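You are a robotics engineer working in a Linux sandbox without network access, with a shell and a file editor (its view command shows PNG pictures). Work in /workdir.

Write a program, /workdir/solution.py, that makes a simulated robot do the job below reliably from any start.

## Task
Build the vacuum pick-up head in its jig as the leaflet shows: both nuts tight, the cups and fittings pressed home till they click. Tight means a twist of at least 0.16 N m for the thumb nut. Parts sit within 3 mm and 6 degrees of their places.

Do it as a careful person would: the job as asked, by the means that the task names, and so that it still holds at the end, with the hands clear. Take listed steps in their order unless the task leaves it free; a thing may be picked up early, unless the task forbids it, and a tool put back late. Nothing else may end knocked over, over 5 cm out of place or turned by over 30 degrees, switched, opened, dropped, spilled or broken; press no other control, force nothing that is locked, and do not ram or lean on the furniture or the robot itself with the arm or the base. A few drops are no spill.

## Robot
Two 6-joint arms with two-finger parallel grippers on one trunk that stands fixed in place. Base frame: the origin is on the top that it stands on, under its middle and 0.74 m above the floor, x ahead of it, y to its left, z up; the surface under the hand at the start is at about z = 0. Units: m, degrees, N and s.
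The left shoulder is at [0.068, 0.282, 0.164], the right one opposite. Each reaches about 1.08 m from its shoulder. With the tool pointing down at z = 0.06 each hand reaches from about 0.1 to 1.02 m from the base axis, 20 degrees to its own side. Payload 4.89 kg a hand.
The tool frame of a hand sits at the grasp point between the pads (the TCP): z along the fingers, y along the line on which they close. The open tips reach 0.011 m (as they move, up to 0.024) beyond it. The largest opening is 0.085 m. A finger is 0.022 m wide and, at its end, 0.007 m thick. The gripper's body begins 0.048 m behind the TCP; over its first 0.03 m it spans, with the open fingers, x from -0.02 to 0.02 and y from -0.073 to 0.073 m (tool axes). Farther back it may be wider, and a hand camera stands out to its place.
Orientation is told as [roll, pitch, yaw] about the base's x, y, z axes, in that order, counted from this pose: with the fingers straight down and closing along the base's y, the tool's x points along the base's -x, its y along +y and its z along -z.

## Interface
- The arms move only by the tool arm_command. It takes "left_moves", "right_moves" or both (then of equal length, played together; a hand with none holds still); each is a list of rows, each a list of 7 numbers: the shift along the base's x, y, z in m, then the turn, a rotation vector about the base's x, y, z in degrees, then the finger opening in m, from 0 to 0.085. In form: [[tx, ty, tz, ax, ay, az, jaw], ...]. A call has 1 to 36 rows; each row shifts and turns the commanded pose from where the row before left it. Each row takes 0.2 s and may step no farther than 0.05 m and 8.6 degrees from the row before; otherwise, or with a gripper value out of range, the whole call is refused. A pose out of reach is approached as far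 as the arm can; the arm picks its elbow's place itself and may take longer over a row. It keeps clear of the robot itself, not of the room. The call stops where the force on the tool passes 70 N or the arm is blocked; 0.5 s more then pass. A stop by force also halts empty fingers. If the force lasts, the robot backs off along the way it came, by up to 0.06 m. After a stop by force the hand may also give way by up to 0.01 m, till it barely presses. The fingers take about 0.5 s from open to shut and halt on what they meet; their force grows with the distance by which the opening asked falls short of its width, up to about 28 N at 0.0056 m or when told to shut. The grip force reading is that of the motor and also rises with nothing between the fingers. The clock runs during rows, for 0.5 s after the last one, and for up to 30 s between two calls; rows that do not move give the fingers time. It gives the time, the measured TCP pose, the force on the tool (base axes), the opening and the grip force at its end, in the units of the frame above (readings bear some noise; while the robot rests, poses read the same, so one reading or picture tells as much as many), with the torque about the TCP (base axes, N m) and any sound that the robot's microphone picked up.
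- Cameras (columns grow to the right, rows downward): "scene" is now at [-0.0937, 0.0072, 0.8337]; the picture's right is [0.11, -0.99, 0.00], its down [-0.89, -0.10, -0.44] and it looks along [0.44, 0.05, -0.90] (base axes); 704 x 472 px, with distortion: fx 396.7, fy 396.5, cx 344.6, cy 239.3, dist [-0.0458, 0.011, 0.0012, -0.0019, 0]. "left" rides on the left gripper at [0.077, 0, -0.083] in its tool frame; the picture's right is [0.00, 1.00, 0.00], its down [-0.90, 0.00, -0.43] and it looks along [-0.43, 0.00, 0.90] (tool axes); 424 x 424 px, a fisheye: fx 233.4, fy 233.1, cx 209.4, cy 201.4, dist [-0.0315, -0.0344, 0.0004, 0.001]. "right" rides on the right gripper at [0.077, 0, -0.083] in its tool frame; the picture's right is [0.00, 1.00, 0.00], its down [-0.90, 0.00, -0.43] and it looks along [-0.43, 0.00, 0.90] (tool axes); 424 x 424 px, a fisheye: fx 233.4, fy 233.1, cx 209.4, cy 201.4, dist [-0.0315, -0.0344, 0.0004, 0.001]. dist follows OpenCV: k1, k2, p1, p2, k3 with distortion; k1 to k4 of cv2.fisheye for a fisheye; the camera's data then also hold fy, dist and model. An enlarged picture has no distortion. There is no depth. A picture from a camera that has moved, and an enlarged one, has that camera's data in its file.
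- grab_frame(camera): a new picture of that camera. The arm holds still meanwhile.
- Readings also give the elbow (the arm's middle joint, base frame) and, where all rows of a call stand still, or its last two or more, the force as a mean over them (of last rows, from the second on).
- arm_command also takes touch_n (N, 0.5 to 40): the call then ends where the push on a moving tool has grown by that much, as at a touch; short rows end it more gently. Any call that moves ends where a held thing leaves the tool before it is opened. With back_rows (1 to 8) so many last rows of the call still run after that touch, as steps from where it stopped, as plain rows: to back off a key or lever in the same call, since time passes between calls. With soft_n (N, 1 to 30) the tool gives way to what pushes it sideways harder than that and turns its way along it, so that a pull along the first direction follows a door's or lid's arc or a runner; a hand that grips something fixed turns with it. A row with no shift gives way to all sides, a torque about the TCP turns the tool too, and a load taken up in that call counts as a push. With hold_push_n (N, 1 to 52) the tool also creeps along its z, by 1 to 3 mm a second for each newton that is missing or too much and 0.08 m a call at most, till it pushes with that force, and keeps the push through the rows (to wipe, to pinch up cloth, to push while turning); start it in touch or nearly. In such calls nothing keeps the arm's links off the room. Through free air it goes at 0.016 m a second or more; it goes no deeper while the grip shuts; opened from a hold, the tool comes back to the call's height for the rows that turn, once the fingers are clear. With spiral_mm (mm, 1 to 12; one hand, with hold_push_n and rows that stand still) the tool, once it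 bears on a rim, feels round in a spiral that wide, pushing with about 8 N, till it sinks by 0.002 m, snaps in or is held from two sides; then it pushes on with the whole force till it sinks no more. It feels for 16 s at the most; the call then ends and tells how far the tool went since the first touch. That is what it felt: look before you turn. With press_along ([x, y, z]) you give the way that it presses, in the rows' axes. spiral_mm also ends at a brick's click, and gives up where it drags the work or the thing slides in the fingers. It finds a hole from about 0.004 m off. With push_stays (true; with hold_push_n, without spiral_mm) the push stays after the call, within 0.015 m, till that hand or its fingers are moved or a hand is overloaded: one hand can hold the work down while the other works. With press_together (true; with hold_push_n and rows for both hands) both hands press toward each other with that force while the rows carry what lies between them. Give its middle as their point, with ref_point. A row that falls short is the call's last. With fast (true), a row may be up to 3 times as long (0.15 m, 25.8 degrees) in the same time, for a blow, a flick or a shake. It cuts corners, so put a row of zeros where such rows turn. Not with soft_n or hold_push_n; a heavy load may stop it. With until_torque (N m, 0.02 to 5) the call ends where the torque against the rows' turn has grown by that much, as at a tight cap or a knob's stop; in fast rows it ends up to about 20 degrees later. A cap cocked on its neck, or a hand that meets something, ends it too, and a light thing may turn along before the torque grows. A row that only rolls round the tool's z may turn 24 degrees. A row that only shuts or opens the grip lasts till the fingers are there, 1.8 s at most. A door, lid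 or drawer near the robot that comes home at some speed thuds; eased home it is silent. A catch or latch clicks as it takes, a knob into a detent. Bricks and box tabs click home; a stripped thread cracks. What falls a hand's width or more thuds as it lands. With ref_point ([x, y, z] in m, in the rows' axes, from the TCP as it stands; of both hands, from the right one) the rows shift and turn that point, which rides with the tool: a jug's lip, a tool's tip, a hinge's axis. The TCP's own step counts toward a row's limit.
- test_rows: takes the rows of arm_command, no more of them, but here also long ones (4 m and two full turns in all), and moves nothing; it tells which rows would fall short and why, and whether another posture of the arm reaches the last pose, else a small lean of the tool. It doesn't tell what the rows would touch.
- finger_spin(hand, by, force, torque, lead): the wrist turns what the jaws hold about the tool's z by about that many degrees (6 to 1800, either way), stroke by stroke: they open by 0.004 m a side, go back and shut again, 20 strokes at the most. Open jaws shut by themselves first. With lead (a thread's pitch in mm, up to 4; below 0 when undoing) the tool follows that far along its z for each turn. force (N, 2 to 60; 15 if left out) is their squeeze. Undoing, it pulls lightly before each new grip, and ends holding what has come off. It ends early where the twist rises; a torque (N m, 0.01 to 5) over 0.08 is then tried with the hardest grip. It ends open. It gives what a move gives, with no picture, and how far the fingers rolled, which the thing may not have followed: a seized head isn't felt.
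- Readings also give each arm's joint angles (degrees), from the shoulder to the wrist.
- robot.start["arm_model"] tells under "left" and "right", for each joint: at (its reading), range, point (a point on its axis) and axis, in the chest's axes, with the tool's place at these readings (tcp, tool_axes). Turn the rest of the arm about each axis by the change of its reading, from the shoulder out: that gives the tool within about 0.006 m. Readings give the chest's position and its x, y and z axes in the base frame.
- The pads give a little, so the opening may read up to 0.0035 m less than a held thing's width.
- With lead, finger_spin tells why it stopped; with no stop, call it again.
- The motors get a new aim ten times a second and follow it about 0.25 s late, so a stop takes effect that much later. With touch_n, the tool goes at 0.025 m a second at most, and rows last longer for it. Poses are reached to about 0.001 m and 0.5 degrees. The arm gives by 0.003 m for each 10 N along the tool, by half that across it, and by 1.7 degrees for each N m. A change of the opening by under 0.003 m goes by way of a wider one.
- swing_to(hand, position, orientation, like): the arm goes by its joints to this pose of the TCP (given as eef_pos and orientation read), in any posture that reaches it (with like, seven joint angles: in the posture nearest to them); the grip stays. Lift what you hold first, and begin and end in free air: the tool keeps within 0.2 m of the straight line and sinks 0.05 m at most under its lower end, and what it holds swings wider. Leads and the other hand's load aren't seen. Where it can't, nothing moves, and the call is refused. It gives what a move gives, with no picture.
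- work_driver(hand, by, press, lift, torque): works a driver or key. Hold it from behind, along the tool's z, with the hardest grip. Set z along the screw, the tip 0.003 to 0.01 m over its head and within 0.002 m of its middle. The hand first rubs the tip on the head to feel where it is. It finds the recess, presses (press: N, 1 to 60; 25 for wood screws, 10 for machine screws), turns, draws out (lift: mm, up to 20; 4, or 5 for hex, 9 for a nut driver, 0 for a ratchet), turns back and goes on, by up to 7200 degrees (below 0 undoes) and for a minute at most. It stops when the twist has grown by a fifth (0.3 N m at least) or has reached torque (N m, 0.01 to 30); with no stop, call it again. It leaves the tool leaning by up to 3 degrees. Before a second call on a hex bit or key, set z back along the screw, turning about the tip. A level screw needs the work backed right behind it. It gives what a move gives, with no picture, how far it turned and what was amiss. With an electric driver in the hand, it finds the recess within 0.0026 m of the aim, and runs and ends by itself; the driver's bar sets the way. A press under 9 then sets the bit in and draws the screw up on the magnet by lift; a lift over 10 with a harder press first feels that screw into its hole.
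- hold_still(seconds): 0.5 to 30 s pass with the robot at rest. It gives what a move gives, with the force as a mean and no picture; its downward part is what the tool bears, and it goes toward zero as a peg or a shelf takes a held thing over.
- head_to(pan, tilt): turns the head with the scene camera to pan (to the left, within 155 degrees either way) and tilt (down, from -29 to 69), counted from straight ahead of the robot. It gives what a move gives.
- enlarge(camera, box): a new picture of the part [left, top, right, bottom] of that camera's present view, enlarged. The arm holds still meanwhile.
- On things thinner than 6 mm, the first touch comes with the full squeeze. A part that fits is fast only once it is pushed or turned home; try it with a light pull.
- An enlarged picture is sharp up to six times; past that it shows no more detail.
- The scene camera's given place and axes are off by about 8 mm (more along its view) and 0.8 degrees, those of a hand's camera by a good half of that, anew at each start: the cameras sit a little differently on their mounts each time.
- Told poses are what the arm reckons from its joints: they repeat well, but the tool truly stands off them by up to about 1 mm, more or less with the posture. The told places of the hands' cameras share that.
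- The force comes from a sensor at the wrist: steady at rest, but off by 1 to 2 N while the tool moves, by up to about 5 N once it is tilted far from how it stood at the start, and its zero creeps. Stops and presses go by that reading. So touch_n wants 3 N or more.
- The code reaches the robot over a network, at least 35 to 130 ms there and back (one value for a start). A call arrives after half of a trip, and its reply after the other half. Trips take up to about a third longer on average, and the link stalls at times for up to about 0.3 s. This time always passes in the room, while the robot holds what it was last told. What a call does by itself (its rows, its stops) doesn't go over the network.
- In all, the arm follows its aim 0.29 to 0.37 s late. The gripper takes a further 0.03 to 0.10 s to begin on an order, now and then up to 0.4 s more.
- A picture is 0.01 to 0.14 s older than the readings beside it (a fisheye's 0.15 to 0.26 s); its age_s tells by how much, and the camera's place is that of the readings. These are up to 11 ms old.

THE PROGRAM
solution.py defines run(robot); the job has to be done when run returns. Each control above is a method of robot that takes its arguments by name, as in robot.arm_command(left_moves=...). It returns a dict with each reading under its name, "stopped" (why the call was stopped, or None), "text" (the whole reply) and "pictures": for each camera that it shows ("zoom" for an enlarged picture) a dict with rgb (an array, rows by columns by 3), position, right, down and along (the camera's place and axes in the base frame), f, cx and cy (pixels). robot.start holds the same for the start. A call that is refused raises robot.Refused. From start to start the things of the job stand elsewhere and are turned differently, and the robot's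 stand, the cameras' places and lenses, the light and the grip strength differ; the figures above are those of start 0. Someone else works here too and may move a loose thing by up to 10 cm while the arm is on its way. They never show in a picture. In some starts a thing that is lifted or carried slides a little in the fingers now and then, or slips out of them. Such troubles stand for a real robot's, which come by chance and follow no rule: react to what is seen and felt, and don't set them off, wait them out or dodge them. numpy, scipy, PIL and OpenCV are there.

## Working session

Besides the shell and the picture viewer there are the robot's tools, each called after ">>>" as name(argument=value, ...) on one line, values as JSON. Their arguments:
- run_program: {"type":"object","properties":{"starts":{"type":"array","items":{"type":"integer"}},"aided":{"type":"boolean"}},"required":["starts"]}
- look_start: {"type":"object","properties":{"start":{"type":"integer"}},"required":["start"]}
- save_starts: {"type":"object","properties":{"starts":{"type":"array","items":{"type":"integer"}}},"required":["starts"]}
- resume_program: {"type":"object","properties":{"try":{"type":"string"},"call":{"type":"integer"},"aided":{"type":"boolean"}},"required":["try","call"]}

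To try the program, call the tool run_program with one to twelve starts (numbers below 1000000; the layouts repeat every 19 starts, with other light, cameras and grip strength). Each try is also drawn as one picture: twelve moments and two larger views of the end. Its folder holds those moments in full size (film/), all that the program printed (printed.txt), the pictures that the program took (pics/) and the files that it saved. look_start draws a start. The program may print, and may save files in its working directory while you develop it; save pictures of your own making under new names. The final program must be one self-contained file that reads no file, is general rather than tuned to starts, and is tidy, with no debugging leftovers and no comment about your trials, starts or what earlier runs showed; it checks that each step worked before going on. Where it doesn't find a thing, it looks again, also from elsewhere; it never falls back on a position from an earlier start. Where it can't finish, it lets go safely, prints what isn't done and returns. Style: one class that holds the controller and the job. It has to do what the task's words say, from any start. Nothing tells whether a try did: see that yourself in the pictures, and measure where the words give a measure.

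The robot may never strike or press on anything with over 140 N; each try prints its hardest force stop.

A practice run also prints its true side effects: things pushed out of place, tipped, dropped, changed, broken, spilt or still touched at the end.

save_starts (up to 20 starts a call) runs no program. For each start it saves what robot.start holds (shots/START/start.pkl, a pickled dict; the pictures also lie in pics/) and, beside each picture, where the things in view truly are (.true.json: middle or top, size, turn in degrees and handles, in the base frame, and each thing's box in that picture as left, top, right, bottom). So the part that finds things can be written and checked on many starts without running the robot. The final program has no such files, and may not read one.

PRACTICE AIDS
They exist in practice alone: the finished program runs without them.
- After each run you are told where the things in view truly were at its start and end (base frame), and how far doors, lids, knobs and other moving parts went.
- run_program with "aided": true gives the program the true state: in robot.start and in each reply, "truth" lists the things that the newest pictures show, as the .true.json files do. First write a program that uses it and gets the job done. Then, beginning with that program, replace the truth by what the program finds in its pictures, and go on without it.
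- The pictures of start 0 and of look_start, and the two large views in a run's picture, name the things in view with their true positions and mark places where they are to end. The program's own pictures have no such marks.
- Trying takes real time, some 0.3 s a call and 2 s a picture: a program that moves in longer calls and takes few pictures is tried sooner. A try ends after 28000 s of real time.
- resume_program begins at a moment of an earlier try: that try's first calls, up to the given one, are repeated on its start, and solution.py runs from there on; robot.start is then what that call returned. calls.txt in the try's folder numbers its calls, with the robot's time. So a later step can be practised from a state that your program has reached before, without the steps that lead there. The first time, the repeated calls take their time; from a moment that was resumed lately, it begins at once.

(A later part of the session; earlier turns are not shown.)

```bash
BEYOND = (level((0.51, 0, 0), 0, 30), (0, -0.33, 0), (0.3, 0.33, 0.35))     # behind the work area, where the leaflet leans


# ---------------------------------------------------------------- pictures
def project(view, points):
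    local = (np.asarray(points) - view.pose[:3, 3]) @ view.pose[:3, :3]
    return local[..., :2] / np.maximum(local[..., 2:], 1e-3) * view.f + view.centre


def on_plane(view, pixels, z):
    flat = (np.asarray(pixels, float) - view.centre) / view.f
    rays = np.concatenate([flat, np.ones(flat.shape[:-1] + (1,))], -1) @ view.pose[:3, :3].T
    return view.pose[:3, 3] + rays * (z - view.pose[2, 3]) / rays[..., 2:]


def pixels_per_metre(view, place):
    return view.f / np.linalg.norm(place - view.pose[:3, 3])


def sampled(image, pixels):
    return cv2.remap(image.astype(np.float32), pixels[None].astype(np.float32), None, cv2.INTER_LINEAR)[0]


def fill_hull(mask, pixels, value):
    hull = cv2.convexHull(np.round(np.clip(pixels, -5e3, 5e3) * 8).astype(np.int32))
    cv2.fillConvexPoly(mask, hull, int(value), shift=3)


def hidden(view, points):
    """Which points lie behind or in one of the view's boxes."""
    covered = np.zeros(len(points), bool)
    for pose, low, high in view.boxes:
        inverse = np.linalg.inv(pose)
        eye = carried(inverse, view.pose[:3, 3])
        rays = carried(inverse, points) - eye + 1e-12
        first, second = (np.asarray(low) - eye) / rays, (np.asarray(high) - eye) / rays
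        enter, leave = np.minimum(first, second).max(1), np.maximum(first, second).min(1)
        covered |= (enter < leave) & (enter < 1) & (leave > 0)
    return covered


def paints(rgb):
    """Masks of the colours that the parts have, from a white-balanced picture."""
    red, green, blue = np.moveaxis(rgb + 4, -1, 0)
    warm, cool, bright = np.log(red / green), np.log(blue / green), rgb.max(-1)
    lit = bright > 24
    return {"red": lit & (warm > 0.75) & (cool > -0.55),
            "orange": lit & (warm > 0.56) & (cool < -0.55) & (warm > 0.45 - 0.12 * cool),
            "brass": lit & (cool < -0.72) & (warm < 0.5 - 0.12 * cool),
            "green": (bright > 14) & (warm < -0.2) & (cool < 0.0),
            "blue": lit & (cool > 0.17) & (warm < 0.02),
            "white": (np.abs(warm - 0.06) < 0.16) & (cool > -0.27) & (cool < 0.1) & (bright > 70)}


def patches(view, mask, z, smallest):
    """The patches of a mask on the table, as if they lay flat at this height; cut tells that one may go on
    beyond the picture."""
    found = []
    mask = cv2.morphologyEx(mask.astype(np.uint8), cv2.MORPH_CLOSE, np.ones((3, 3), np.uint8))
    for contour in cv2.findContours(mask, cv2.RETR_EXTERNAL, cv2.CHAIN_APPROX_NONE)[0]:
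        rim = (on_plane(view, contour[:, 0], z)[:, :2] * 1000).astype(np.float32)
        (x, y), sides, angle = cv2.minAreaRect(rim)
        area = cv2.contourArea(rim) / 1e6
        if area > smallest and -60 < x < 560 and abs(y) < 560:
            found.append(Record(place=np.array([x / 1000, y / 1000, z]), area=area, long=max(sides) / 1000,
                                short=min(sides) / 1000, angle=wrapped(angle + 90 * (sides[1] > sides[0]) + 90, 180) - 90,
                                cut=contour.min() == 0 or (contour[:, 0] == view.size - 1).any()))
    return found


# ---------------------------------------------------------------- fitting outlines to pictures
def find_edges(view, pose, outline, reach):
    """Where the outline's points lie in the picture, searched square to it within reach."""
    (points, tangents, outward), colours = outline
    world = carried(pose, points)
    pixels = project(view, world)
    along = project(view, carried(pose, points + 1e-4 * tangents)) - pixels
    normals = along[:, ::-1] * [1, -1] / np.maximum(np.linalg.norm(along, axis=1, keepdims=True), 1e-9)
    normals *= np.sign(np.sum(normals * (project(view, carried(pose, points + 1e-4 * outward)) - pixels), 1))[:, None]
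    keep = ((pixels > 5) & (pixels < view.size - 6)).all(1) & ~hidden(view, world)
    if keep.sum() < 8:
        return None
    points, pixels, normals, colours = points[keep], pixels[keep], normals[keep], colours[keep]
    scale = view.f / np.maximum((world[keep] - view.pose[:3, 3]) @ view.pose[:3, 2], 0.02)
    half = int(2 * max(reach * np.median(scale), 2.5)) + 5
    steps = np.arange(-half, half + 1) / 2
    probes = (pixels[:, None] + steps[:, None] * normals[:, None]).astype(np.float32)
    shades = cv2.remap(view.rgb, probes, None, cv2.INTER_LINEAR, borderMode=cv2.BORDER_REPLICATE)
    slope = np.linalg.norm(shades[:, 6:-4] - shades[:, 4:-6], axis=-1)
    fits = np.ones(slope.shape)
    for colour in set(colours) - {""}:
        painted = cv2.remap(view.paints[colour].astype(np.uint8), probes[colours == colour], None, cv2.INTER_NEAREST)
        fits[colours == colour] = painted[:, :-10] * (1 - 0.75 * painted[:, 10:])
    best = np.clip((slope * fits).argmax(1), 1, slope.shape[1] - 2)
    index = np.arange(len(best))
    before, peak, after = (slope[index, best + k] for k in (-1, 0, 1))
    between = np.clip(0.5 * (before - after) / np.minimum(before - 2 * peak + after, -1e-6), -1, 1)
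    found = (peak > 2.5) & (fits[index, best] > 0)
    edges = pixels + (steps[best + 5] + between / 2)[:, None] * normals
    return Record(view=view, sought=len(found), points=points[found], edges=edges[found],
                  normals=normals[found], scale=scale[found])


def fit(views, outline_of, pose, slack, reaches=(0.002, 0.001, 0.0007), mount_slack=(0,) * 6):
    """Fits a thing's pose to the edges in the views; slack (m, degrees; own axes) tells how far it
    may be off. With mount_slack the camera's mount is fitted too. Returns the pose and the share
    of its outline that the pictures confirm."""
    slack = np.array([*slack, *mount_slack]) * np.tile([1, 1, 1, *np.radians([1, 1, 1])], 2)
    free, amounts = slack > 0, np.zeros(np.count_nonzero(slack))
    eyes = [view.pose for view in views]

    def posed(amounts):
        change = np.zeros(12)
        change[free] = amounts * slack[free]
        for view, eye in zip(views, eyes):
            view.pose = nudged(eye, change[6:])
        return nudged(pose, change[:6])

    def misses(amounts):
        trial = posed(amounts)
        return np.concatenate([np.sum((project(m.view, carried(trial, m.points)) - m.edges) * m.normals, 1) / m.scale
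                               for m in matches])

    def cost(amounts):
        miss, soft = misses(amounts), reach / 4
        weight = np.sqrt(25 * len(views) / len(miss)) / 1e-4
        return np.r_[weight * soft * np.sign(miss) * np.sqrt(np.log1p((miss / soft) ** 2)), amounts]

    for reach in reaches:
        trial = posed(amounts)
        matches = [m for m in (find_edges(view, trial, outline_of(view, trial), reach) for view in views) if m]
        if sum(len(m.points) for m in matches) < 12:
            return trial, 0.0
        amounts = least_squares(cost, amounts, max_nfev=25).x
    tolerance = np.maximum(0.0004, 1.2 / np.concatenate([m.scale for m in matches]))
    share = np.sum(np.abs(misses(amounts)) < tolerance) / sum(m.sought for m in matches)
    return posed(amounts), share


def joined(pieces):
    """One outline from (piece, colour of its inner side) pairs."""
    return (np.concatenate([piece for piece, _ in pieces], 1),
            np.array([colour for piece, colour in pieces for _ in range(piece.shape[1])], str))


def ring_outline(*_):
    return joined([(circle((x, PORT_ROW, 0), radius, inward=radius < 0.01), ROUND[kind].paint)
                   for x, kind in PORTS for radius in RING_RADII])


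def cover_outline(view, pose):
    """The cover's frame is in the middle of its underside; a side that shows ends at the lower edge."""
    eye = carried(np.linalg.inv(pose), view.pose[:3, 3])
    return joined([(bottom if (eye - top[0, 0]) @ top[2, 0] > 0 else top, "blue")
                   for top, bottom in zip(rectangle(*COVER_SIZE), rectangle(*COVER_SIZE[:2]))])


def screw_outline(*_):
    return joined([(circle((x * JIG_SCREW[0], y * JIG_SCREW[1], 0), 0.004, 24), "") for x in (-1, 1) for y in (-1, 1)])


def jig_outline(*_):
    return joined([(piece, "") for piece in rectangle(*JIG_SIZE, -0.0004) + [screw_outline()[0]]])


def board_outline(*_):
    return joined([(piece, "") for piece in rectangle(*BOARD_SIZE)])


OUTLINES = {"jig": jig_outline, "manifold": ring_outline, "cover": cover_outline}


def silhouette(view, pose, kind):
    """The mask of a round part's paint as the view would show it."""
    part = ROUND[kind]
    mask = np.zeros(view.size[::-1], np.uint8)
    circles = [project(view, carried(pose, circle((0, 0, z), r, 32)[0])) for z, r in part.profile]
    eye = carried(np.linalg.inv(pose), view.pose[:3, 3])
    heights = np.array(part.profile)[:, 0]
    middles = (heights[1:] + heights[:-1]) / 2
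    for k in np.argsort(-np.abs(middles - eye[2])):
        fill_hull(mask, np.r_[circles[k], circles[k + 1]], part.painted[0] <= middles[k] <= part.painted[1])
    return mask


def round_outline(kind, floor=-1.0, whole=False):
    """The outline of a round part's paint above the floor; with whole, its other rims and sides too."""
    part = ROUND[kind]

    def outline(view, pose):
        eye = carried(np.linalg.inv(pose), view.pose[:3, 3])
        pieces = [circle((0, 0, z), r, int(r * 9000)) for z, r in part.profile + part.holes]
        for (z0, r0), (z1, r1) in zip(part.profile, part.profile[1:]):
            if z1 - z0 < 0.002:
                continue
            cosine = (r0 + (r1 - r0) / (z1 - z0) * (eye[2] - z0)) / max(np.hypot(*eye[:2]), 1e-6)
            for side in (-1, 1) if abs(cosine) < 0.95 else ():
                out = heading(bearing(eye) + side * np.degrees(np.arccos(cosine)))
                pieces.append(line(r0 * out + (0, 0, z0), r1 * out + (0, 0, z1), out, int((z1 - z0) * 1400)))
        shape = np.concatenate(pieces, 1)
        points, _, outward = shape
        sight = (eye - points) / np.linalg.norm(eye - points, axis=1, keepdims=True)
        x, y, z = np.moveaxis(points + np.geomspace(0.0004, 0.04, 30)[:, None, None] * sight, -1, 0)
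        in_sight = (np.hypot(x, y) > np.interp(z, *np.transpose(part.profile), 0, 0) - 1e-4).all(0)
        mask = silhouette(view, pose, kind)
        depth = cv2.distanceTransform(mask, cv2.DIST_L2, 3) + cv2.distanceTransform(1 - mask, cv2.DIST_L2, 3)
        world = carried(pose, points)
        pixels = project(view, world)
        outside = project(view, carried(pose, points + 0.0004 * outward)) - pixels
        outside = pixels + 2.5 * outside / np.maximum(np.linalg.norm(outside, axis=1, keepdims=True), 1e-9)
        at, beyond = (tuple(np.clip(np.round(p), 0, view.size - 1).astype(int).T[::-1]) for p in (pixels, outside))
        painted = (points[:, 2] >= part.painted[0]) & (points[:, 2] <= part.painted[1])
        border, above = painted & (depth[at] < 1.5) & (mask[beyond] == 0), world[:, 2] > floor
        return joined([(shape[:, above & border], part.paint), (shape[:, above & in_sight & ~border & whole], "")])

    return outline


def overlap(view, pose, kind, margin=0):
    """How well a round part's paint agrees with the picture (1 at best), for shifts of up to margin pixels."""
    mask = silhouette(view, pose, kind)
    left, top, width, height = cv2.boundingRect(mask)
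    if width == 0:
        return np.zeros((2 * margin + 1,) * 2, np.float32)
    rim = max(2, int(0.002 * pixels_per_metre(view, pose[:3, 3])))
    shape = np.pad(mask[top:top + height, left:left + width], rim)
    halo = cv2.dilate(shape, np.ones((2 * rim + 1,) * 2, np.uint8)) - shape
    pattern = (shape / shape.sum() - 0.7 * halo / halo.sum()).astype(np.float32)
    paint = np.pad(view.paints[ROUND[kind].paint].astype(np.float32), margin + rim)
    return cv2.matchTemplate(paint[top:top + height + 2 * (margin + rim), left:left + width + 2 * (margin + rim)],
                             pattern, cv2.TM_CCORR)


def matched(view, pose, kind, within):
    """The pose of a round part, slid at its height to where its paint shows, and how well that agrees."""
    middle = carried(pose, (0, 0, np.mean(ROUND[kind].painted)))
    margin = int(within * pixels_per_metre(view, middle))
    _, score, _, best = cv2.minMaxLoc(overlap(view, pose, kind, margin))
    there = on_plane(view, project(view, middle) + best - margin, middle[2])
    return rigid(place=there - middle) @ pose, score


# ---------------------------------------------------------------- recognising things
def spot_long(view, kind, z):
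    """Rough poses of a long thing that lies flat with its frame at this height."""
    if kind == "jig":
        return [level(p.place, p.angle) for p in patches(view, view.paints["white"], z, 0.012)
                if 0.24 < p.long < 0.31 and 0.07 < p.short < 0.125 and p.place[0] < 0.45]
    if kind == "cover":
        return [level(p.place - (0, 0, COVER_SIZE[2]), p.angle)
                for p in patches(view, view.paints["blue"], z + COVER_SIZE[2], 0.003)
                if 0.19 < p.long < 0.26 and p.short < 0.05]
    oranges, blues = ([p.place for p in patches(view, view.paints[colour], z, 1.5e-4) if p.long < 0.03]
                      for colour in ("orange", "blue"))
    return [level((orange + far) / 2, bearing(orange - far)) @ rigid(place=(0.018, -PORT_ROW, 0))
            for orange, far in product(oranges, blues)
            if abs(span(orange, far) - 0.072) < 0.008 and any(span(near, (orange + far) / 2) < 0.004 for near in blues)]


def spot_round(view, kind):
    """Scores and rough poses of the parts of a kind that stand as they are laid out."""
    part = ROUND[kind]
    middle = np.mean(part.painted)
    found = [matched(view, rigid(place=patch.place - (0, 0, middle)), kind, 0.006)
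             for patch in patches(view, view.paints[part.paint], part.foot + middle, 4e-5)
             if patch.long < 0.06 and not patch.cut]
    return [(score, pose) for pose, score in found if score > 0.4]


def spot_board(places):
    """The pose of a board, from the places of the parts in its pockets."""
    places = [place[:2] for place in places if any(0.04 < span(place, other) < 0.058 for other in places)]
    if len(places) < 5:
        return []
    (x, y), sides, angle = cv2.minAreaRect(np.float32(places) * 1000)
    if not np.allclose(np.sort(sides)[::-1] / 1000, BOARD_POCKETS, atol=0.01):
        return []
    return [level((x / 1000, y / 1000, BOARD_TOP), angle + 90 * (sides[1] > sides[0]))]


def pose_round(views, masks, kind, place):
    """The pose of a round part that lies anyhow near a place, or None; masks show where it may be in the views."""
    part = ROUND[kind]
    steps = np.arange(-0.03, 0.031, 0.003)
    spots = grid(place[0] + steps, place[1] + steps, np.arange(0.004, 0.09, 0.003))
    votes = [sampled(cv2.GaussianBlur(np.float32(mask), (0, 0), 0.004 * pixels_per_metre(view, place)), project(view, spots))
             for view, mask in zip(views, masks)]
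    centre = spots[np.argmax(np.sqrt(np.add(votes, 0.01)).prod(0) * (1 - 12 * span(spots.T, place)))]

    coarse = [Record(pose=view.pose, f=view.f / 3, centre=(view.centre - 1) / 3, size=view.size // 3, paints={
        part.paint: cv2.resize(np.float32(view.paints[part.paint]), None, fx=1 / 3, fy=1 / 3, interpolation=cv2.INTER_AREA)})
        for view in views]
    shifts = grid(*[np.arange(-0.012, 0.0121, 0.001)] * 3)
    moves = [project(view, centre + shifts) - project(view, centre) for view in coarse]
    margin = int(np.abs(moves).max()) + 1
    trials = []
    for k, pitch in enumerate(np.degrees(np.arccos(np.linspace(1, -1, 260)))):
        pose = level(centre, 137.5 * k, pitch) @ rigid(place=(0, 0, -np.mean(part.painted)))
        scores = sum(sampled(overlap(view, pose, kind, margin), move + margin) for view, move in zip(coarse, moves))
        trials.append((scores.max(), rigid(place=shifts[scores.argmax()]) @ pose))
    picks = []
    for _, pose in sorted(trials, key=lambda trial: -trial[0]):
        if len(picks) < 10 and all(pose[:3, 2] @ other[:3, 2] < 0.9 for other in picks):
            picks.append(pose)

    best, least, slack = None, 1.15, (0.003, 0.003, 0.003, 10, 10, 0)
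    for pose in picks:
        pose, _ = fit(views, round_outline(kind), pose, slack, (0.0025, 0.0012))
        pose, share = fit(views, round_outline(kind, whole=True), pose, slack, (0.0012, 0.0007))
        score = share + np.mean([overlap(view, pose, kind)[0, 0] for view in views])
        if score > least and rims(kind, pose)[:, 2].min() > -0.003:
            best, least = pose, score
    if best is None:
        return None
    yaw, pitch = bearing(best[:3, 2]), lean(best)
    if kind == "buffer" and pitch > 90:
        yaw, pitch = yaw + 180, 180 - pitch
    pitch = 0 if pitch < 6 else 180 if pitch > 174 else pitch
    return level(carried(best, (0, 0, part.length / 2)), yaw, pitch) @ rigid(place=(0, 0, -part.length / 2))


# ---------------------------------------------------------------- ways to grip a round part
# Each gives the tool's pose, the width between the pads, the tool's pitch for setting the part down,
# whether the part can go to its seat in this grip, and a cost.
def seating_grasps(kind, pose):
    """From above, for a part that stands."""
    part = ROUND[kind]
    pitches = () if lean(pose) > 30 else (0,) if kind == "nut" else (0, -8, -15, -22)
    for yaw, pitch, higher in product(range(0, 360, 15), pitches, (0, 0.004)):
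        bite = part.bite + higher - 0.7 * FINGER_HALF_WIDTH * np.sin(np.radians(pitch))
        off_flats = kind in ("fitting", "silencer") and yaw % 60 != 30
        yield Record(tool=pose @ grasp_pose(np.array([0, 0, bite]), yaw, pitch, part.width), width=part.width,
                     rest=pitch, final=True, cost=25 * off_flats - 2 * pitch + 15000 * higher)


def turning_grasps(kind, pose):
    """By the sides with a pitched tool, to stand a lying part up or lay down one that is on its head."""
    part, axis = ROUND[kind], pose[:3, 2]
    waist = carried(pose, [(0, 0, z) for z in np.arange(*part.waist, 0.001)])
    surface, fingers = rims(kind, pose), finger_points(part.width)
    yaws = range(0, 360, 30) if abs(axis[2]) > 0.999 else (bearing(axis), bearing(axis) + 180)
    for yaw, pitch, (end, cost) in product(yaws, (PITCH_RANGE[0], -28, -15, 0, 15, 30), ((0, 200), (-90, 400), (90, 400))):
        rest = pitch + wrapped(end - np.degrees(np.arctan2(axis @ heading(yaw), axis[2])))
        if not PITCH_RANGE[0] <= rest <= PITCH_RANGE[1]:
            continue
        up = tool_axes(0, rest)[2]
        for point, depth in product(waist[::3], (-0.002, 0, 0.0015, 0.004)):
            tool = grasp_pose(point + depth * tool_axes(yaw, pitch)[:, 2], yaw, pitch, part.width)
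            inverse = np.linalg.inv(tool)
            x, _, z = carried(inverse, waist).T
            hold = np.sum((np.abs(x) < FINGER_HALF_WIDTH) & (z < tip_reach(part.width)))
            if hold >= 4 and (carried(inverse, surface) @ up).min() < (fingers @ up).min() + 0.001:
                yield Record(tool=tool, width=part.width, rest=rest, final=False,
                             cost=cost - 6 * min(hold, 12) + 0.3 * (abs(pitch) + abs(rest)))


def shifting_grasps(kind, pose):
    """From above by any two sides, to take a part out of a corner."""
    surface = rims(kind, pose)
    middle = carried(pose, (0, 0, np.mean(ROUND[kind].waist)))
    for turn, ahead, depth in product(range(0, 360, 15), (0, -0.007, 0.007), (0.005, 0.002)):
        yaw = bearing(pose[:3, 2]) + turn
        across = (surface - middle) @ heading(yaw + 90)
        point = middle + ahead * heading(yaw) + (across.max() + across.min()) / 2 * heading(yaw + 90) - (0, 0, depth)
        yield Record(tool=grasp_pose(point, yaw, 0, np.ptp(across)), width=np.ptp(across), rest=0, final=False,
                     cost=500 + 2 * abs(wrapped(turn, 90)) + 3000 * (abs(ahead) - depth))


class HeadBuilder:
    """Drives the arms and cameras and does the job."""

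    def __init__(self, robot):
        self.robot = robot
        self.now = robot.start
        chest = np.array(self.now["chest position"])
        self.foot = {hand: (chest + self.now["arm_model"][hand]["point"][0]) * [1, 1, 0] for hand in SIDE}
        self.lens = dict(robot.start["pictures"])
        self.jaw = {hand: WIDE_OPEN for hand in SIDE}
        self.mount = {hand: rigid(CAMERA_AXES, CAMERA_PLACE) for hand in SIDE}
        self.scene_mount = np.eye(4)
        self.gain = {}              # each camera's white balance
        self.calibrated = set()
        self.hand = None            # the working hand; the other one is parked
        self.seen = {}              # by kind, the poses of what lies on the table
        self.astray = None          # where the thing in work was last known to be
        self.jig = None             # the jig's pose as measured from close by
        self.manifold = None
        self.held = None            # the held thing's kind, its pose in the tool's frame and the grasp that took it
        self.lifted = set()         # the kinds of which one has been off its place
        self.blocked = []           # tool poses at which the fingers met something
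        self.clicked = False
        self.shifts = Counter()     # by step, how often its part has shifted in the fingers
        self.built = []             # the steps of the leaflet that are done

    # ------------------------------------------------------------ the arms
    def pose(self, hand=None):
        hand = hand or self.hand
        roll, pitch, yaw = self.now[hand + "_orientation"]
        return rigid(tool_axes(yaw, pitch, roll), self.now[hand + "_eef_pos"])

    def opening(self):
        return self.now[self.hand + "_grip_width"]

    def arm_bearing(self, place, hand=None):
        """The bearing of the arm's plane when its tool is at this place."""
        hand = hand or self.hand
        aside = np.degrees(np.arcsin(min(1.0, WRIST_OFFSET / span(place, self.foot[hand]))))
        return wrapped(bearing(place - self.foot[hand]) + SIDE[hand] * aside)

    def nearest_column(self, place):
        """Distance and bearing to the nearest upright part of the robot itself."""
        column = min((np.zeros(3), *self.foot.values()), key=lambda column: span(column, place))
        return span(column, place), bearing(column - place)

    def path(self, hand, start, goal, step=0.04):
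        """Poses along a straight line; the wrist turns the way that keeps it off its stops."""
        ends = np.array([tool_angles(start), tool_angles(goal)])
        for angles, pose in zip(ends, (start, goal)):
            arm = self.arm_bearing(pose[:3, 3], hand)
            angles[0] = arm + wrapped(angles[0] - arm)
        shift = goal[:3, 3] - start[:3, 3]
        count = int(max(np.linalg.norm(shift) / step, np.abs(ends[1] - ends[0]).sum() / 8)) + 1
        return [rigid(tool_axes(*(ends[0] + share * (ends[1] - ends[0]))), start[:3, 3] + share * shift)
                for share in np.arange(1, count + 1) / count]

    def way(self, start, goal, floor):
        """Poses that lead to a goal: up to the floor, away from the robot's columns, across and down."""
        def clear(pose):
            pose = lifted(pose, max(0, floor - pose[2, 3]))
            distance, direction = self.nearest_column(pose[:3, 3])
            return [pose, rigid(place=-(0.2 - distance) * heading(direction)) @ pose] if distance < 0.17 else [pose]

        if span(start[:3, 3], goal[:3, 3]) < 0.01 and apart(start, goal)[1] < 15:
            return [goal]
        return clear(start) + clear(goal)[::-1] + [goal]

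    def rows(self, hand, poses):
        rows, before = [], self.pose(hand)
        for pose in poses:
            turn = Rotation.from_matrix(pose[:3, :3] @ before[:3, :3].T).as_rotvec(degrees=True)
            rows.append([float(v) for v in (*(pose[:3, 3] - before[:3, 3]), *turn, self.jaw[hand])])
            before = pose
        return rows

    def play(self, hand, poses, **options):
        rows = self.rows(hand, poses)
        for first in range(0, len(rows), 36):
            self.now = self.robot.arm_command(**{hand + "_moves": rows[first:first + 36]}, **options)
            self.clicked |= any(sound in str(self.now.get("heard")) for sound in ("snap", "click"))
            if self.now["stopped"]:
                break
        if self.held and (self.opening() < 0.003 or "left the tool" in str(self.now["stopped"])):
            self.astray, self.held = self.held_pose()[:3, 3], None
            raise Setback("it slipped out of the fingers")

    def move(self, *goals, step=0.04, **options):
        """Goes through free air by these poses and comes to rest at the last."""
        for goals in (goals, goals[-1:]):
            poses = [self.pose()]
            for goal in goals:
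                poses += self.path(self.hand, poses[-1], goal, step) + [goal]
            self.play(self.hand, poses[1:] + [goals[-1]], **options)
            distance, angle = apart(self.pose(), goals[-1])
            if distance < 0.004 and angle < 3 and not self.now["stopped"]:
                return
            if self.now["stopped"] or distance > 0.015:
                break
        raise Setback(f"the {self.hand} hand did not get to its goal ({self.now['stopped'] or 'out of reach'})")

    def go(self, goal, floor, step=0.04):
        self.move(*self.way(self.pose(), goal, floor), step=step)

    def reachable(self, goals, floor):
        """Whether the hand can go to these poses in turn."""
        poses = [self.pose()]
        for goal in goals:
            for stage in self.way(poses[-1], goal, floor):
                if max(apart(poses[-1], stage)) > 1e-4:
                    poses += self.path(self.hand, poses[-1], stage)[::-6][::-1]
        rows = self.rows(self.hand, poses[1:] or poses)
        return "fall short" not in self.robot.test_rows(**{self.hand + "_moves": rows[:36]})["text"]

    def feel_to(self, goal, force, step=0.003):
        """Goes toward a pose till the tool meets this force; tells how far short it stopped."""
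        self.play(self.hand, self.path(self.hand, self.pose(), goal, step), touch_n=force)
        short = self.pose()[:3, 3] - goal[:3, 3]
        if not self.now["stopped"] and np.linalg.norm(short) > 0.0015:
            self.play(self.hand, [rigid(place=short) @ self.pose()])
        return np.linalg.norm(short)

    def settle(self, goal, heights):
        """Comes down over a pose in short steps, each of which takes out what the last one missed."""
        for height in heights:
            self.move(raised(goal, height), touch_n=8)

    def set_jaw(self, opening):
        self.jaw[self.hand] = float(np.clip(opening, 0, WIDE_OPEN))
        self.play(self.hand, [self.pose()])

    def swing(self, hand, direction, radius, height):
        """Turns the whole arm about its foot, the tool pointing down and facing outward."""
        here = self.pose(hand)
        arm = self.arm_bearing(here[:3, 3], hand)
        reach = np.sqrt(max(span(here[:3, 3], self.foot[hand]) ** 2 - WRIST_OFFSET ** 2, 0))
        yaw, pitch, roll = tool_angles(here)
        start = np.array([arm, reach, here[2, 3], wrapped(yaw - arm), pitch, roll])
        change = np.array([direction, radius, height, 0, 0, 0]) - start
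        shift = np.radians(abs(change[0])) * (max(reach, radius) + 0.03) + np.hypot(*change[1:3])
        count = int(max(shift / 0.048, (abs(change[0] + change[3]) + np.abs(change[4:]).sum()) / 8)) + 1
        poses = []
        for share in np.arange(1, count + 1) / count:
            arm, reach, z, twist, pitch, roll = start + share * change
            place = self.foot[hand] + reach * heading(arm) + WRIST_OFFSET * heading(arm - 90 * SIDE[hand])
            poses.append(rigid(tool_axes(arm + twist, pitch, roll), place + [0, 0, z]))
        self.play(hand, poses)
        if self.now["stopped"]:
            raise Setback(f"the {hand} arm was stopped ({self.now['stopped']})")

    def park(self, hand):
        """Swings the arm to the back, where its shoulder and its shadow are off the work."""
        here = self.pose(hand)
        self.play(hand, self.path(hand, here, lifted(here, np.clip(0.38 - here[2, 3], 0, 0.12))))
        self.swing(hand, 0, 0.42, 0.40)
        self.swing(hand, 166 * SIDE[hand], 0.50, 0.45)
        self.hand = None

    def use(self, hand):
        if hand != self.hand:
            if self.hand:
                self.park(self.hand)
            self.swing(hand, 0, 0.42, 0.40)
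            self.hand = hand
            self.swing(hand, -40 * SIDE[hand], 0.44, 0.22)
        if self.built and hand not in self.calibrated:
            self.calibrate()

    def hand_for(self, place, nearest=0.42):
        """The hand for work at a place: the present one if it has room there."""
        hands = self.calibrated if self.calibrated and not self.built else SIDE
        if self.hand and nearest < span(place, self.foot[self.hand]) < 0.86:
            return self.hand
        return min(hands, key=lambda hand: abs(span(place, self.foot[hand]) - 0.62))

    # ------------------------------------------------------------ the cameras
    def look(self, points, camera=None):
        """An enlarged, white-balanced view that holds these points."""
        camera = camera or self.hand
        lens = self.lens[camera]
        if camera == "scene":
            eye = rigid(np.array([lens["right"], lens["down"], lens["along"]]).T, lens["position"])
        else:
            eye = self.pose() @ self.mount[camera]
        flat = project(Record(pose=eye, f=1.0, centre=0.0), points)
        low, high = np.clip([flat.min(0), flat.max(0)], -1.6, 1.6)
        window = np.array([low, [high[0], low[1]], high, [low[0], high[1]]])
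        if lens["model"] == "fisheye":
            radius = np.linalg.norm(window, axis=1, keepdims=True) + 1e-9
            angle = np.arctan(radius)
            window = window / radius * angle * (1 + lens["dist"][0] * angle ** 2 + lens["dist"][1] * angle ** 4)
        pixels = window * lens["f"] + [lens["cx"], lens["cy"]]
        size = np.array(lens["rgb"].shape[1::-1])
        low = np.clip(np.floor([pixels[[0, 3], 0].mean(), pixels[[0, 1], 1].mean()]), 0, size - 24)
        high = np.clip(np.ceil([pixels[[1, 2], 0].mean(), pixels[[2, 3], 1].mean()]), low + 24, size)
        picture = self.robot.enlarge(camera=camera, box=[float(v) for v in (*low, *high)])["pictures"]["zoom"]
        return self.view_of(camera, picture)

    def view_of(self, camera, picture):
        rgb = cv2.GaussianBlur(np.asarray(picture["rgb"], np.float32), (0, 0), 0.9)
        if camera not in self.gain:
            wood = np.median(rgb[(rgb[..., 0] > 1.2 * rgb[..., 2]) & (rgb[..., 1] > 50)], axis=0)
            self.gain[camera] = (WOOD / WOOD[1] * wood[1] / wood).astype(np.float32)
        rgb = rgb * self.gain[camera]
        axes = Rotation.from_matrix(np.array([picture["right"], picture["down"], picture["along"]]).T).as_matrix()
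        view = Record(camera=camera, rgb=rgb, paints=paints(rgb), f=picture["f"], boxes=[],
                      centre=np.array([picture["cx"], picture["cy"]]), size=np.array(rgb.shape[1::-1]))
        if camera == "scene":
            view.pose = self.scene_mount @ rigid(axes, picture["position"])
        else:
            view.tool = rigid(axes @ CAMERA_AXES.T, self.pose()[:3, 3])
            view.pose = view.tool @ self.mount[camera]
            view.boxes = gripper_boxes(view.tool, self.opening())
        return view

    def look_at(self, kind, pose, margin):
        window = LONG[kind].window if kind in LONG else BOXES[kind][0]
        return self.look(carried(pose, corners(*window, np.array([margin, margin, min(margin, 0.004)]))))

    def rings_view(self, margin=0.007):
        view = self.look_at("manifold", self.manifold, margin)
        view.boxes += self.built_boxes()
        return view

    def head_views(self):
        """The table as the head camera sees it with both arms parked."""
        if self.hand:
            self.park(self.hand)
        self.now = self.robot.head_to(pan=0, tilt=64)
        self.lens["scene"] = self.robot.grab_frame(camera="scene")["pictures"]["scene"]
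        return [self.look(corners((0.04, y - 0.2, 0), (0.56, y + 0.2, 0)), "scene") for y in (0, 0.27, -0.27)]

    def facing(self, place):
        """A yaw at which the hand's camera is clear of the robot and sees this place."""
        distance, direction = self.nearest_column(place)
        arm = self.arm_bearing(place)
        return arm + np.clip(wrapped(direction - arm), -115, 115) if distance < 0.2 else arm

    def overview(self, place):
        """A wide view of the table round a place."""
        place = np.array([min(place[0], 0.46), place[1], 0.02])
        self.use(self.hand_for(place, 0.3))
        self.jaw[self.hand] = WIDE_OPEN
        distance, direction = self.nearest_column(place)
        stand = place - max(0, 0.18 - distance) * heading(direction) + (0, 0, 0.2)
        self.go(rigid(tool_axes(self.facing(place)), stand), 0.2)
        return self.look(carried(level(place, self.facing(place)), corners((-0.15, -0.15, 0), (0.15, 0.15, 0))))

    def close_views(self, place):
        """Up to three close views of a place from different sides."""
        self.use(self.hand_for(place))
        self.jaw[self.hand] = WIDE_OPEN
        height, views = max(0.106, self.headroom() + 0.015), []
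        for yaw in self.facing(place) + np.array([0, -50, 50]):
            for back in (0.015, 0.05, 0.085):
                stand = rigid(tool_axes(yaw), (*(place - back * heading(yaw))[:2], height))
                if self.reachable([stand], height):
                    self.go(stand, height)
                    window = corners((-0.035, -0.035, -place[2]), (0.035, 0.035, 0.06 - place[2]))
                    views.append(self.look(carried(level(place, yaw), window)))
                    break
        return views

    def search(self):
        """Views in which to look for a thing: round where it was last, from the head, then all over the table."""
        if self.astray is not None:
            yield self.overview(self.astray)
        yield from self.head_views()
        for place in [(0.38, y) for y in (0.42, 0.21, 0)] + [(0.15, y) for y in (0.22, 0, -0.22)] + [(0.38, -0.21), (0.38, -0.42)]:
            yield self.overview(place)

    def calibrate(self):
        """Fits the hand camera's mount to pictures of the manifold's rings from all round."""
        middle = carried(self.manifold, (0, PORT_ROW, 0))
        arm = self.arm_bearing(middle)
        self.jaw[self.hand] = WIDE_OPEN
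        views = []
        for turn, pitch, height, ahead in ((0, 0, 0.17, 0), (-60, -15, 0.11, -0.01), (-130, 0, 0.10, 0.03), (-60, 0, 0.09, 0),
                                           (0, 15, 0.10, 0.02), (65, 0, 0.08, -0.02), (130, 0, 0.11, 0.03)):
            for pitch in (pitch, -10):
                stand = rigid(tool_axes(arm + turn, pitch), middle + ahead * heading(arm + turn) + (0, 0, height))
                if self.reachable([stand], 0):
                    self.move(stand)
                    views.append(self.rings_view(0.013))
                    break
        manifold, share = fit(views, ring_outline, self.manifold, (0.01, 0.01, 0.0005, 0, 0, 3),
                              (0.009, 0.004, 0.002, 0.001), (0.005, 0.005, 0.005, 0.7, 0.7, 0.7))
        if share < 0.6 or len(views) < 5:
            raise Setback(f"the {self.hand} camera could not be calibrated")
        self.manifold = manifold
        self.mount[self.hand] = np.linalg.inv(views[0].tool) @ views[0].pose
        self.calibrated.add(self.hand)

    # ------------------------------------------------------------ what is where
    def seat(self, step, z=None):
        """The pose of a step's part with its foot at this height over the manifold, or else at home."""
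        kind, x, y = step
        return self.manifold @ level((x, y, SEAT[kind][1] if z is None else z), 90 * (kind in ROUND))

    def to_do(self, kind=None):
        return [step for step in LEAFLET if step not in self.built and kind in (None, step[0])]

    def things(self):
        """Kind and pose of all that is known to be on the table."""
        things = [(kind, pose) for kind, poses in self.seen.items() for pose in poses]
        return things + [(step[0], self.seat(step) if step[0] in SEAT else self.manifold) for step in self.built]

    def obstacles(self):
        return [box for kind, pose in self.things() for box in boxes_of(kind, pose)] + [BEYOND]

    def built_boxes(self):
        return [box for step in self.built[1:] if step[0] != "buffer" for box in boxes_of(step[0], self.seat(step))]

    def headroom(self):
        """The height from which on things pass over all that stands on the table."""
        return max([0.048] + [pose[2, 3] + high[2] for pose, _, high in self.built_boxes()]) + 0.012

    def survey(self):
        """Takes stock of the table with the head camera."""
        views = self.head_views()
        seen = {kind: [pose for view in views for pose in spot_long(view, kind, thing.height)][:1]
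                for kind, thing in LONG.items()}
        taken = [box for kind, poses in seen.items() for pose in poses for box in boxes_of(kind, pose)]
        seen.update({kind: [] for kind in ROUND}, rests=list(seen["cover"]), board=[])
        found = [(score, kind, pose) for view in views for kind in ROUND for score, pose in spot_round(view, kind)]
        for _, kind, pose in sorted(found, key=lambda entry: -entry[0]):
            if gap(pose[None, :3, 3], taken) > 0.011 and self.nearest_column(pose[:3, 3])[0] > 0.085:
                seen[kind].append(pose)
                taken.append((pose, (-0.004, -0.004, -1), (0.004, 0.004, 1)))
        for kinds in BOARDS:
            for board in spot_board([pose[:3, 3] for kind in kinds for pose in seen[kind]]):
                seen["board"].append(board)
                seen.update({kind: [rigid(board[:3, :3], pose[:3, 3]) for pose in seen[kind]] for kind in kinds})
        self.seen = seen

    def measure_jig(self):
        """Measures the jig from close by, and by it the head camera's error."""
        rough = self.seen["jig"][:]
        jig, view = self.approach("jig")
        if fit([view], screw_outline, jig, (0.0005, 0.0005, 0, 0, 0, 0), (0.001,))[1] < 0.4:
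            raise Setback("the jig's screws are not where they should be")
        shift = rigid(place=jig[:3, 3] - (rough or [jig])[0][:3, 3])
        self.scene_mount = shift @ self.scene_mount
        self.seen = {kind: [shift @ pose for pose in poses] for kind, poses in self.seen.items()}
        self.jig, self.seen["jig"] = jig, [jig]

    def measure_boards(self, views):
        """Corrects the boards that these views show, with the parts in their pockets."""
        for board in self.seen["board"]:
            pose, share = fit(views, board_outline, board, (0.003, 0.003, 0, 0, 0, 1), (0.006, 0.003, 0.0015))
            if share > 0.5:
                shift, boxes = pose @ np.linalg.inv(board), boxes_of("board", board)
                self.seen = {kind: [shift @ other if gap(other[None, :3, 3], boxes) < 0.001 else other for other in poses]
                             for kind, poses in self.seen.items()}

    def track_manifold(self):
        """Follows the manifold's play in its jig."""
        pose, share = fit([self.rings_view()], ring_outline, self.manifold, (0.001, 0.001, 0, 0, 0, 0.3))
        if share > 0.5 and apart(pose, self.jig @ rigid(place=JIG_NEST))[0] < 0.003:
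            self.manifold = pose

    def unexplained(self, view, kind):
        """The mask of a part's paint, without the known things that have it."""
        paint = ROUND[kind].paint
        margin = 0.006 if view.camera == "scene" else 0.003
        known = np.zeros(view.size[::-1], np.uint8)

        def mark(boxes, margin, value):
            for pose, low, high in boxes:
                fill_hull(known, project(view, carried(pose, corners(low, high, margin))), value)

        if paint == "white":
            mark(boxes_of("jig", self.jig), margin, 1)
            mark([(self.manifold, (*low[:2], 0), high) for low, high in BOXES["manifold"]], -0.002, 0)
        mark([(self.manifold @ level((x, PORT_ROW, 0)), (-0.009, -0.009, 0), (0.009, 0.009, 0))
              for x, other in PORTS if other == kind], margin, 1)
        for other, pose in self.things():
            if (other in ROUND and paint in (ROUND[other].paint, "white")) or (other, paint) == ("cover", "blue"):
                mark(boxes_of(other, pose), margin, 1)
        return view.paints[paint] & (known == 0)

    def hunt(self, kind):
        """The pose of a round part that has gone astray."""
        tried = []
        for view in self.search():
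            found = [patch for patch in patches(view, self.unexplained(view, kind), 0.02, 3e-5) if patch.long < 0.08
                     and self.nearest_column(patch.place)[0] > 0.06 and gap(patch.place[None], [BEYOND]) > 0
                     and not hidden(view, patch.place[None])[0]]
            for patch in sorted(found, key=lambda patch: -patch.area)[:4]:
                if any(span(patch.place, place) < 0.015 for place in tried):
                    continue
                tried.append(patch.place)
                views = self.close_views(patch.place)
                if len(views) < 2:
                    continue
                self.measure_boards(views)
                pose = pose_round(views, [self.unexplained(view, kind) for view in views], kind, patch.place)
                if pose is not None and all(span(pose[:3, 3], self.seat(step)[:3, 3]) > 0.004 or
                                            pose[2, 3] > self.seat(step)[2, 3] + 0.004
                                            for step in self.built if step[0] == kind):
                    self.seen[kind] = [other for other in self.seen[kind] if apart(pose, other)[0] > 0.008]
                    return pose
        raise Setback("it is nowhere to be seen")

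    def pose_long(self, view, kind):
        """The pose of a long thing in a view, and the share of it that fits; once lifted it may lie anyhow."""
        if kind in self.lifted:
            rises, slack = (-0.01, 0, 0.015, 0.03, 0.05), (0.01, 0.01, 0.01, 8, 8, 3)
        else:
            rises, slack = (0,), (0.01, 0.01, 0, 0, 0, 3)
        reaches = (0.012, 0.006, 0.003, 0.0015) if kind == "cover" else (0.006, 0.003, 0.0015)
        return max((fit([view], OUTLINES[kind], rough, slack, reaches)
                    for rise in rises for rough in spot_long(view, kind, LONG[kind].height + rise)),
                   key=lambda found: found[1], default=(None, 0))

    def approach(self, kind):
        """Brings the hand over a long thing; returns its pose and the view that shows it."""
        poses = self.seen[kind] or (self.pose_long(view, kind)[0] for view in self.search())
        rough = next((pose for pose in poses if pose is not None), None)
        if rough is None:
            raise Setback(f"the {kind} is nowhere to be seen")
        self.seen[kind], self.astray = [], rough[:3, 3]
        self.use(self.hand_for(rough[:3, 3], 0.24))
        self.jaw[self.hand] = WIDE_OPEN
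        self.go(rigid(tool_axes(self.lengthwise(rough)), rough[:3, 3] + (0, 0, 0.2 if kind == "jig" else 0.16)), 0.15)
        view = self.look_at(kind, rough, 0.06 if kind == "manifold" else 0.035)
        pose, share = self.pose_long(view, kind)
        if share < 0.45:
            raise Setback(f"the {kind} is not where it was")
        return pose, view

    def sits(self, view, step):
        """Whether the view shows a round part at home in this seat."""
        kind, home = step[0], self.seat(step)
        if kind == "buffer":
            top, around = (sampled(view.paints["red"], project(view, carried(home, circle((0, 0, z), radius)[0]))).mean()
                           for z, radius in ((ROUND[kind].length, 0.003), (-SEAT[kind][1], 0.0095)))
            return top > 0.7 and around < 0.08
        pose, share = fit([view], round_outline(kind, self.manifold[2, 3] + 0.001, whole=True), home,
                          (0.0003, 0.0003, 0.002, 0, 0, 0))
        return apart(pose, home)[0] < 0.0025 and share > 0.4 and overlap(view, pose, kind)[0, 0] > 0.5

    def recount(self, kind):
        """Looks which bores hold a part of this kind, since one may have fallen in or out."""
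        middle = self.manifold[:3, 3]
        self.use(self.hand_for(middle, 0.3))
        self.jaw[self.hand] = WIDE_OPEN
        self.go(rigid(tool_axes(bearing(self.manifold[:3, 1])), middle + (0, 0, 0.1)), 0.13)
        view = self.look(carried(self.manifold, corners((-0.08, -0.02, 0), (0.08, 0.02, 0.03))))
        self.built = [step for step in self.built if step[0] != kind]
        self.built += [step for step in self.to_do(kind) if self.sits(view, step)]

    # ------------------------------------------------------------ gripping and carrying
    def held_pose(self):
        return self.pose() @ self.held.pose

    def tool_for(self, pose):
        return pose @ np.linalg.inv(self.held.pose)

    def lengthwise(self, pose):
        """The tool's yaw that puts the fingers on the long sides of a thing."""
        return 90 * -SIDE[self.hand] + wrapped(bearing(pose[:3, 0]) - 90, 180)

    def room(self, tool, opening, obstacles):
        """How far the hand stays from the obstacles at this pose."""
        return gap(carried(tool, np.r_[finger_points(opening), BODY]), obstacles)

    def plan_grasp(self, kind, pose):
        """The best way to grip a round part that has room for the fingers and is in reach."""
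        place = pose[:3, 3]
        distance, direction = self.nearest_column(place)
        wish, weight = (direction, 1) if distance < 0.19 else (0, 0.1)
        obstacles = self.obstacles()
        obstacles = [box for box, far in zip(obstacles, gaps(place[None], obstacles)) if far < 0.16]
        for grasps in (seating_grasps, turning_grasps, shifting_grasps):
            plans = []
            for plan in grasps(kind, pose):
                if carried(plan.tool, finger_points(plan.width))[:, 2].min() < 0.0008 or any(
                        np.all(np.less(apart(plan.tool, tool), (0.004, 12))) for tool in self.blocked):
                    continue
                for play in (0.012, 0.005):
                    plan.opening = max(plan.width + play, 2 * ROUND[kind].radius + 0.003)
                    room = self.room(plan.tool, plan.opening, obstacles)
                    if room > 0.002:
                        break
                plan.yaw, plan.pitch, _ = tool_angles(plan.tool)
                plan.cost += weight * abs(wrapped(plan.yaw - wish)) - 40000 * min(room, 0.003) - 2000 * play
                plans += [plan] * int(room > 0.0004)
            first = self.hand_for(place)
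            for hand in (first, OTHER[first]) if plans else ():
                if not 0.2 < span(place, self.foot[hand]) < 0.95:
                    continue
                self.use(hand)
                best = {}
                for plan in sorted(plans, key=lambda plan: plan.cost):
                    if abs(wrapped(plan.yaw - self.arm_bearing(place))) < 168:
                        best.setdefault((round(plan.yaw), round(plan.pitch)), plan)
                for plan in list(best.values())[:30]:
                    self.jaw[hand] = plan.opening
                    nearer = rigid(place=0.003 * heading(direction)) @ plan.tool
                    if self.reachable([nearer, raised(nearer, 0.012)], self.headroom() + 0.03):
                        return plan
        self.blocked = []
        raise Setback("there is no way to grip it")

    def grip(self, kind, pose, plan):
        """Comes down round a thing and closes on it."""
        self.move(lifted(plan.tool, self.pose()[2, 3] - plan.tool[2, 3] - 0.003))
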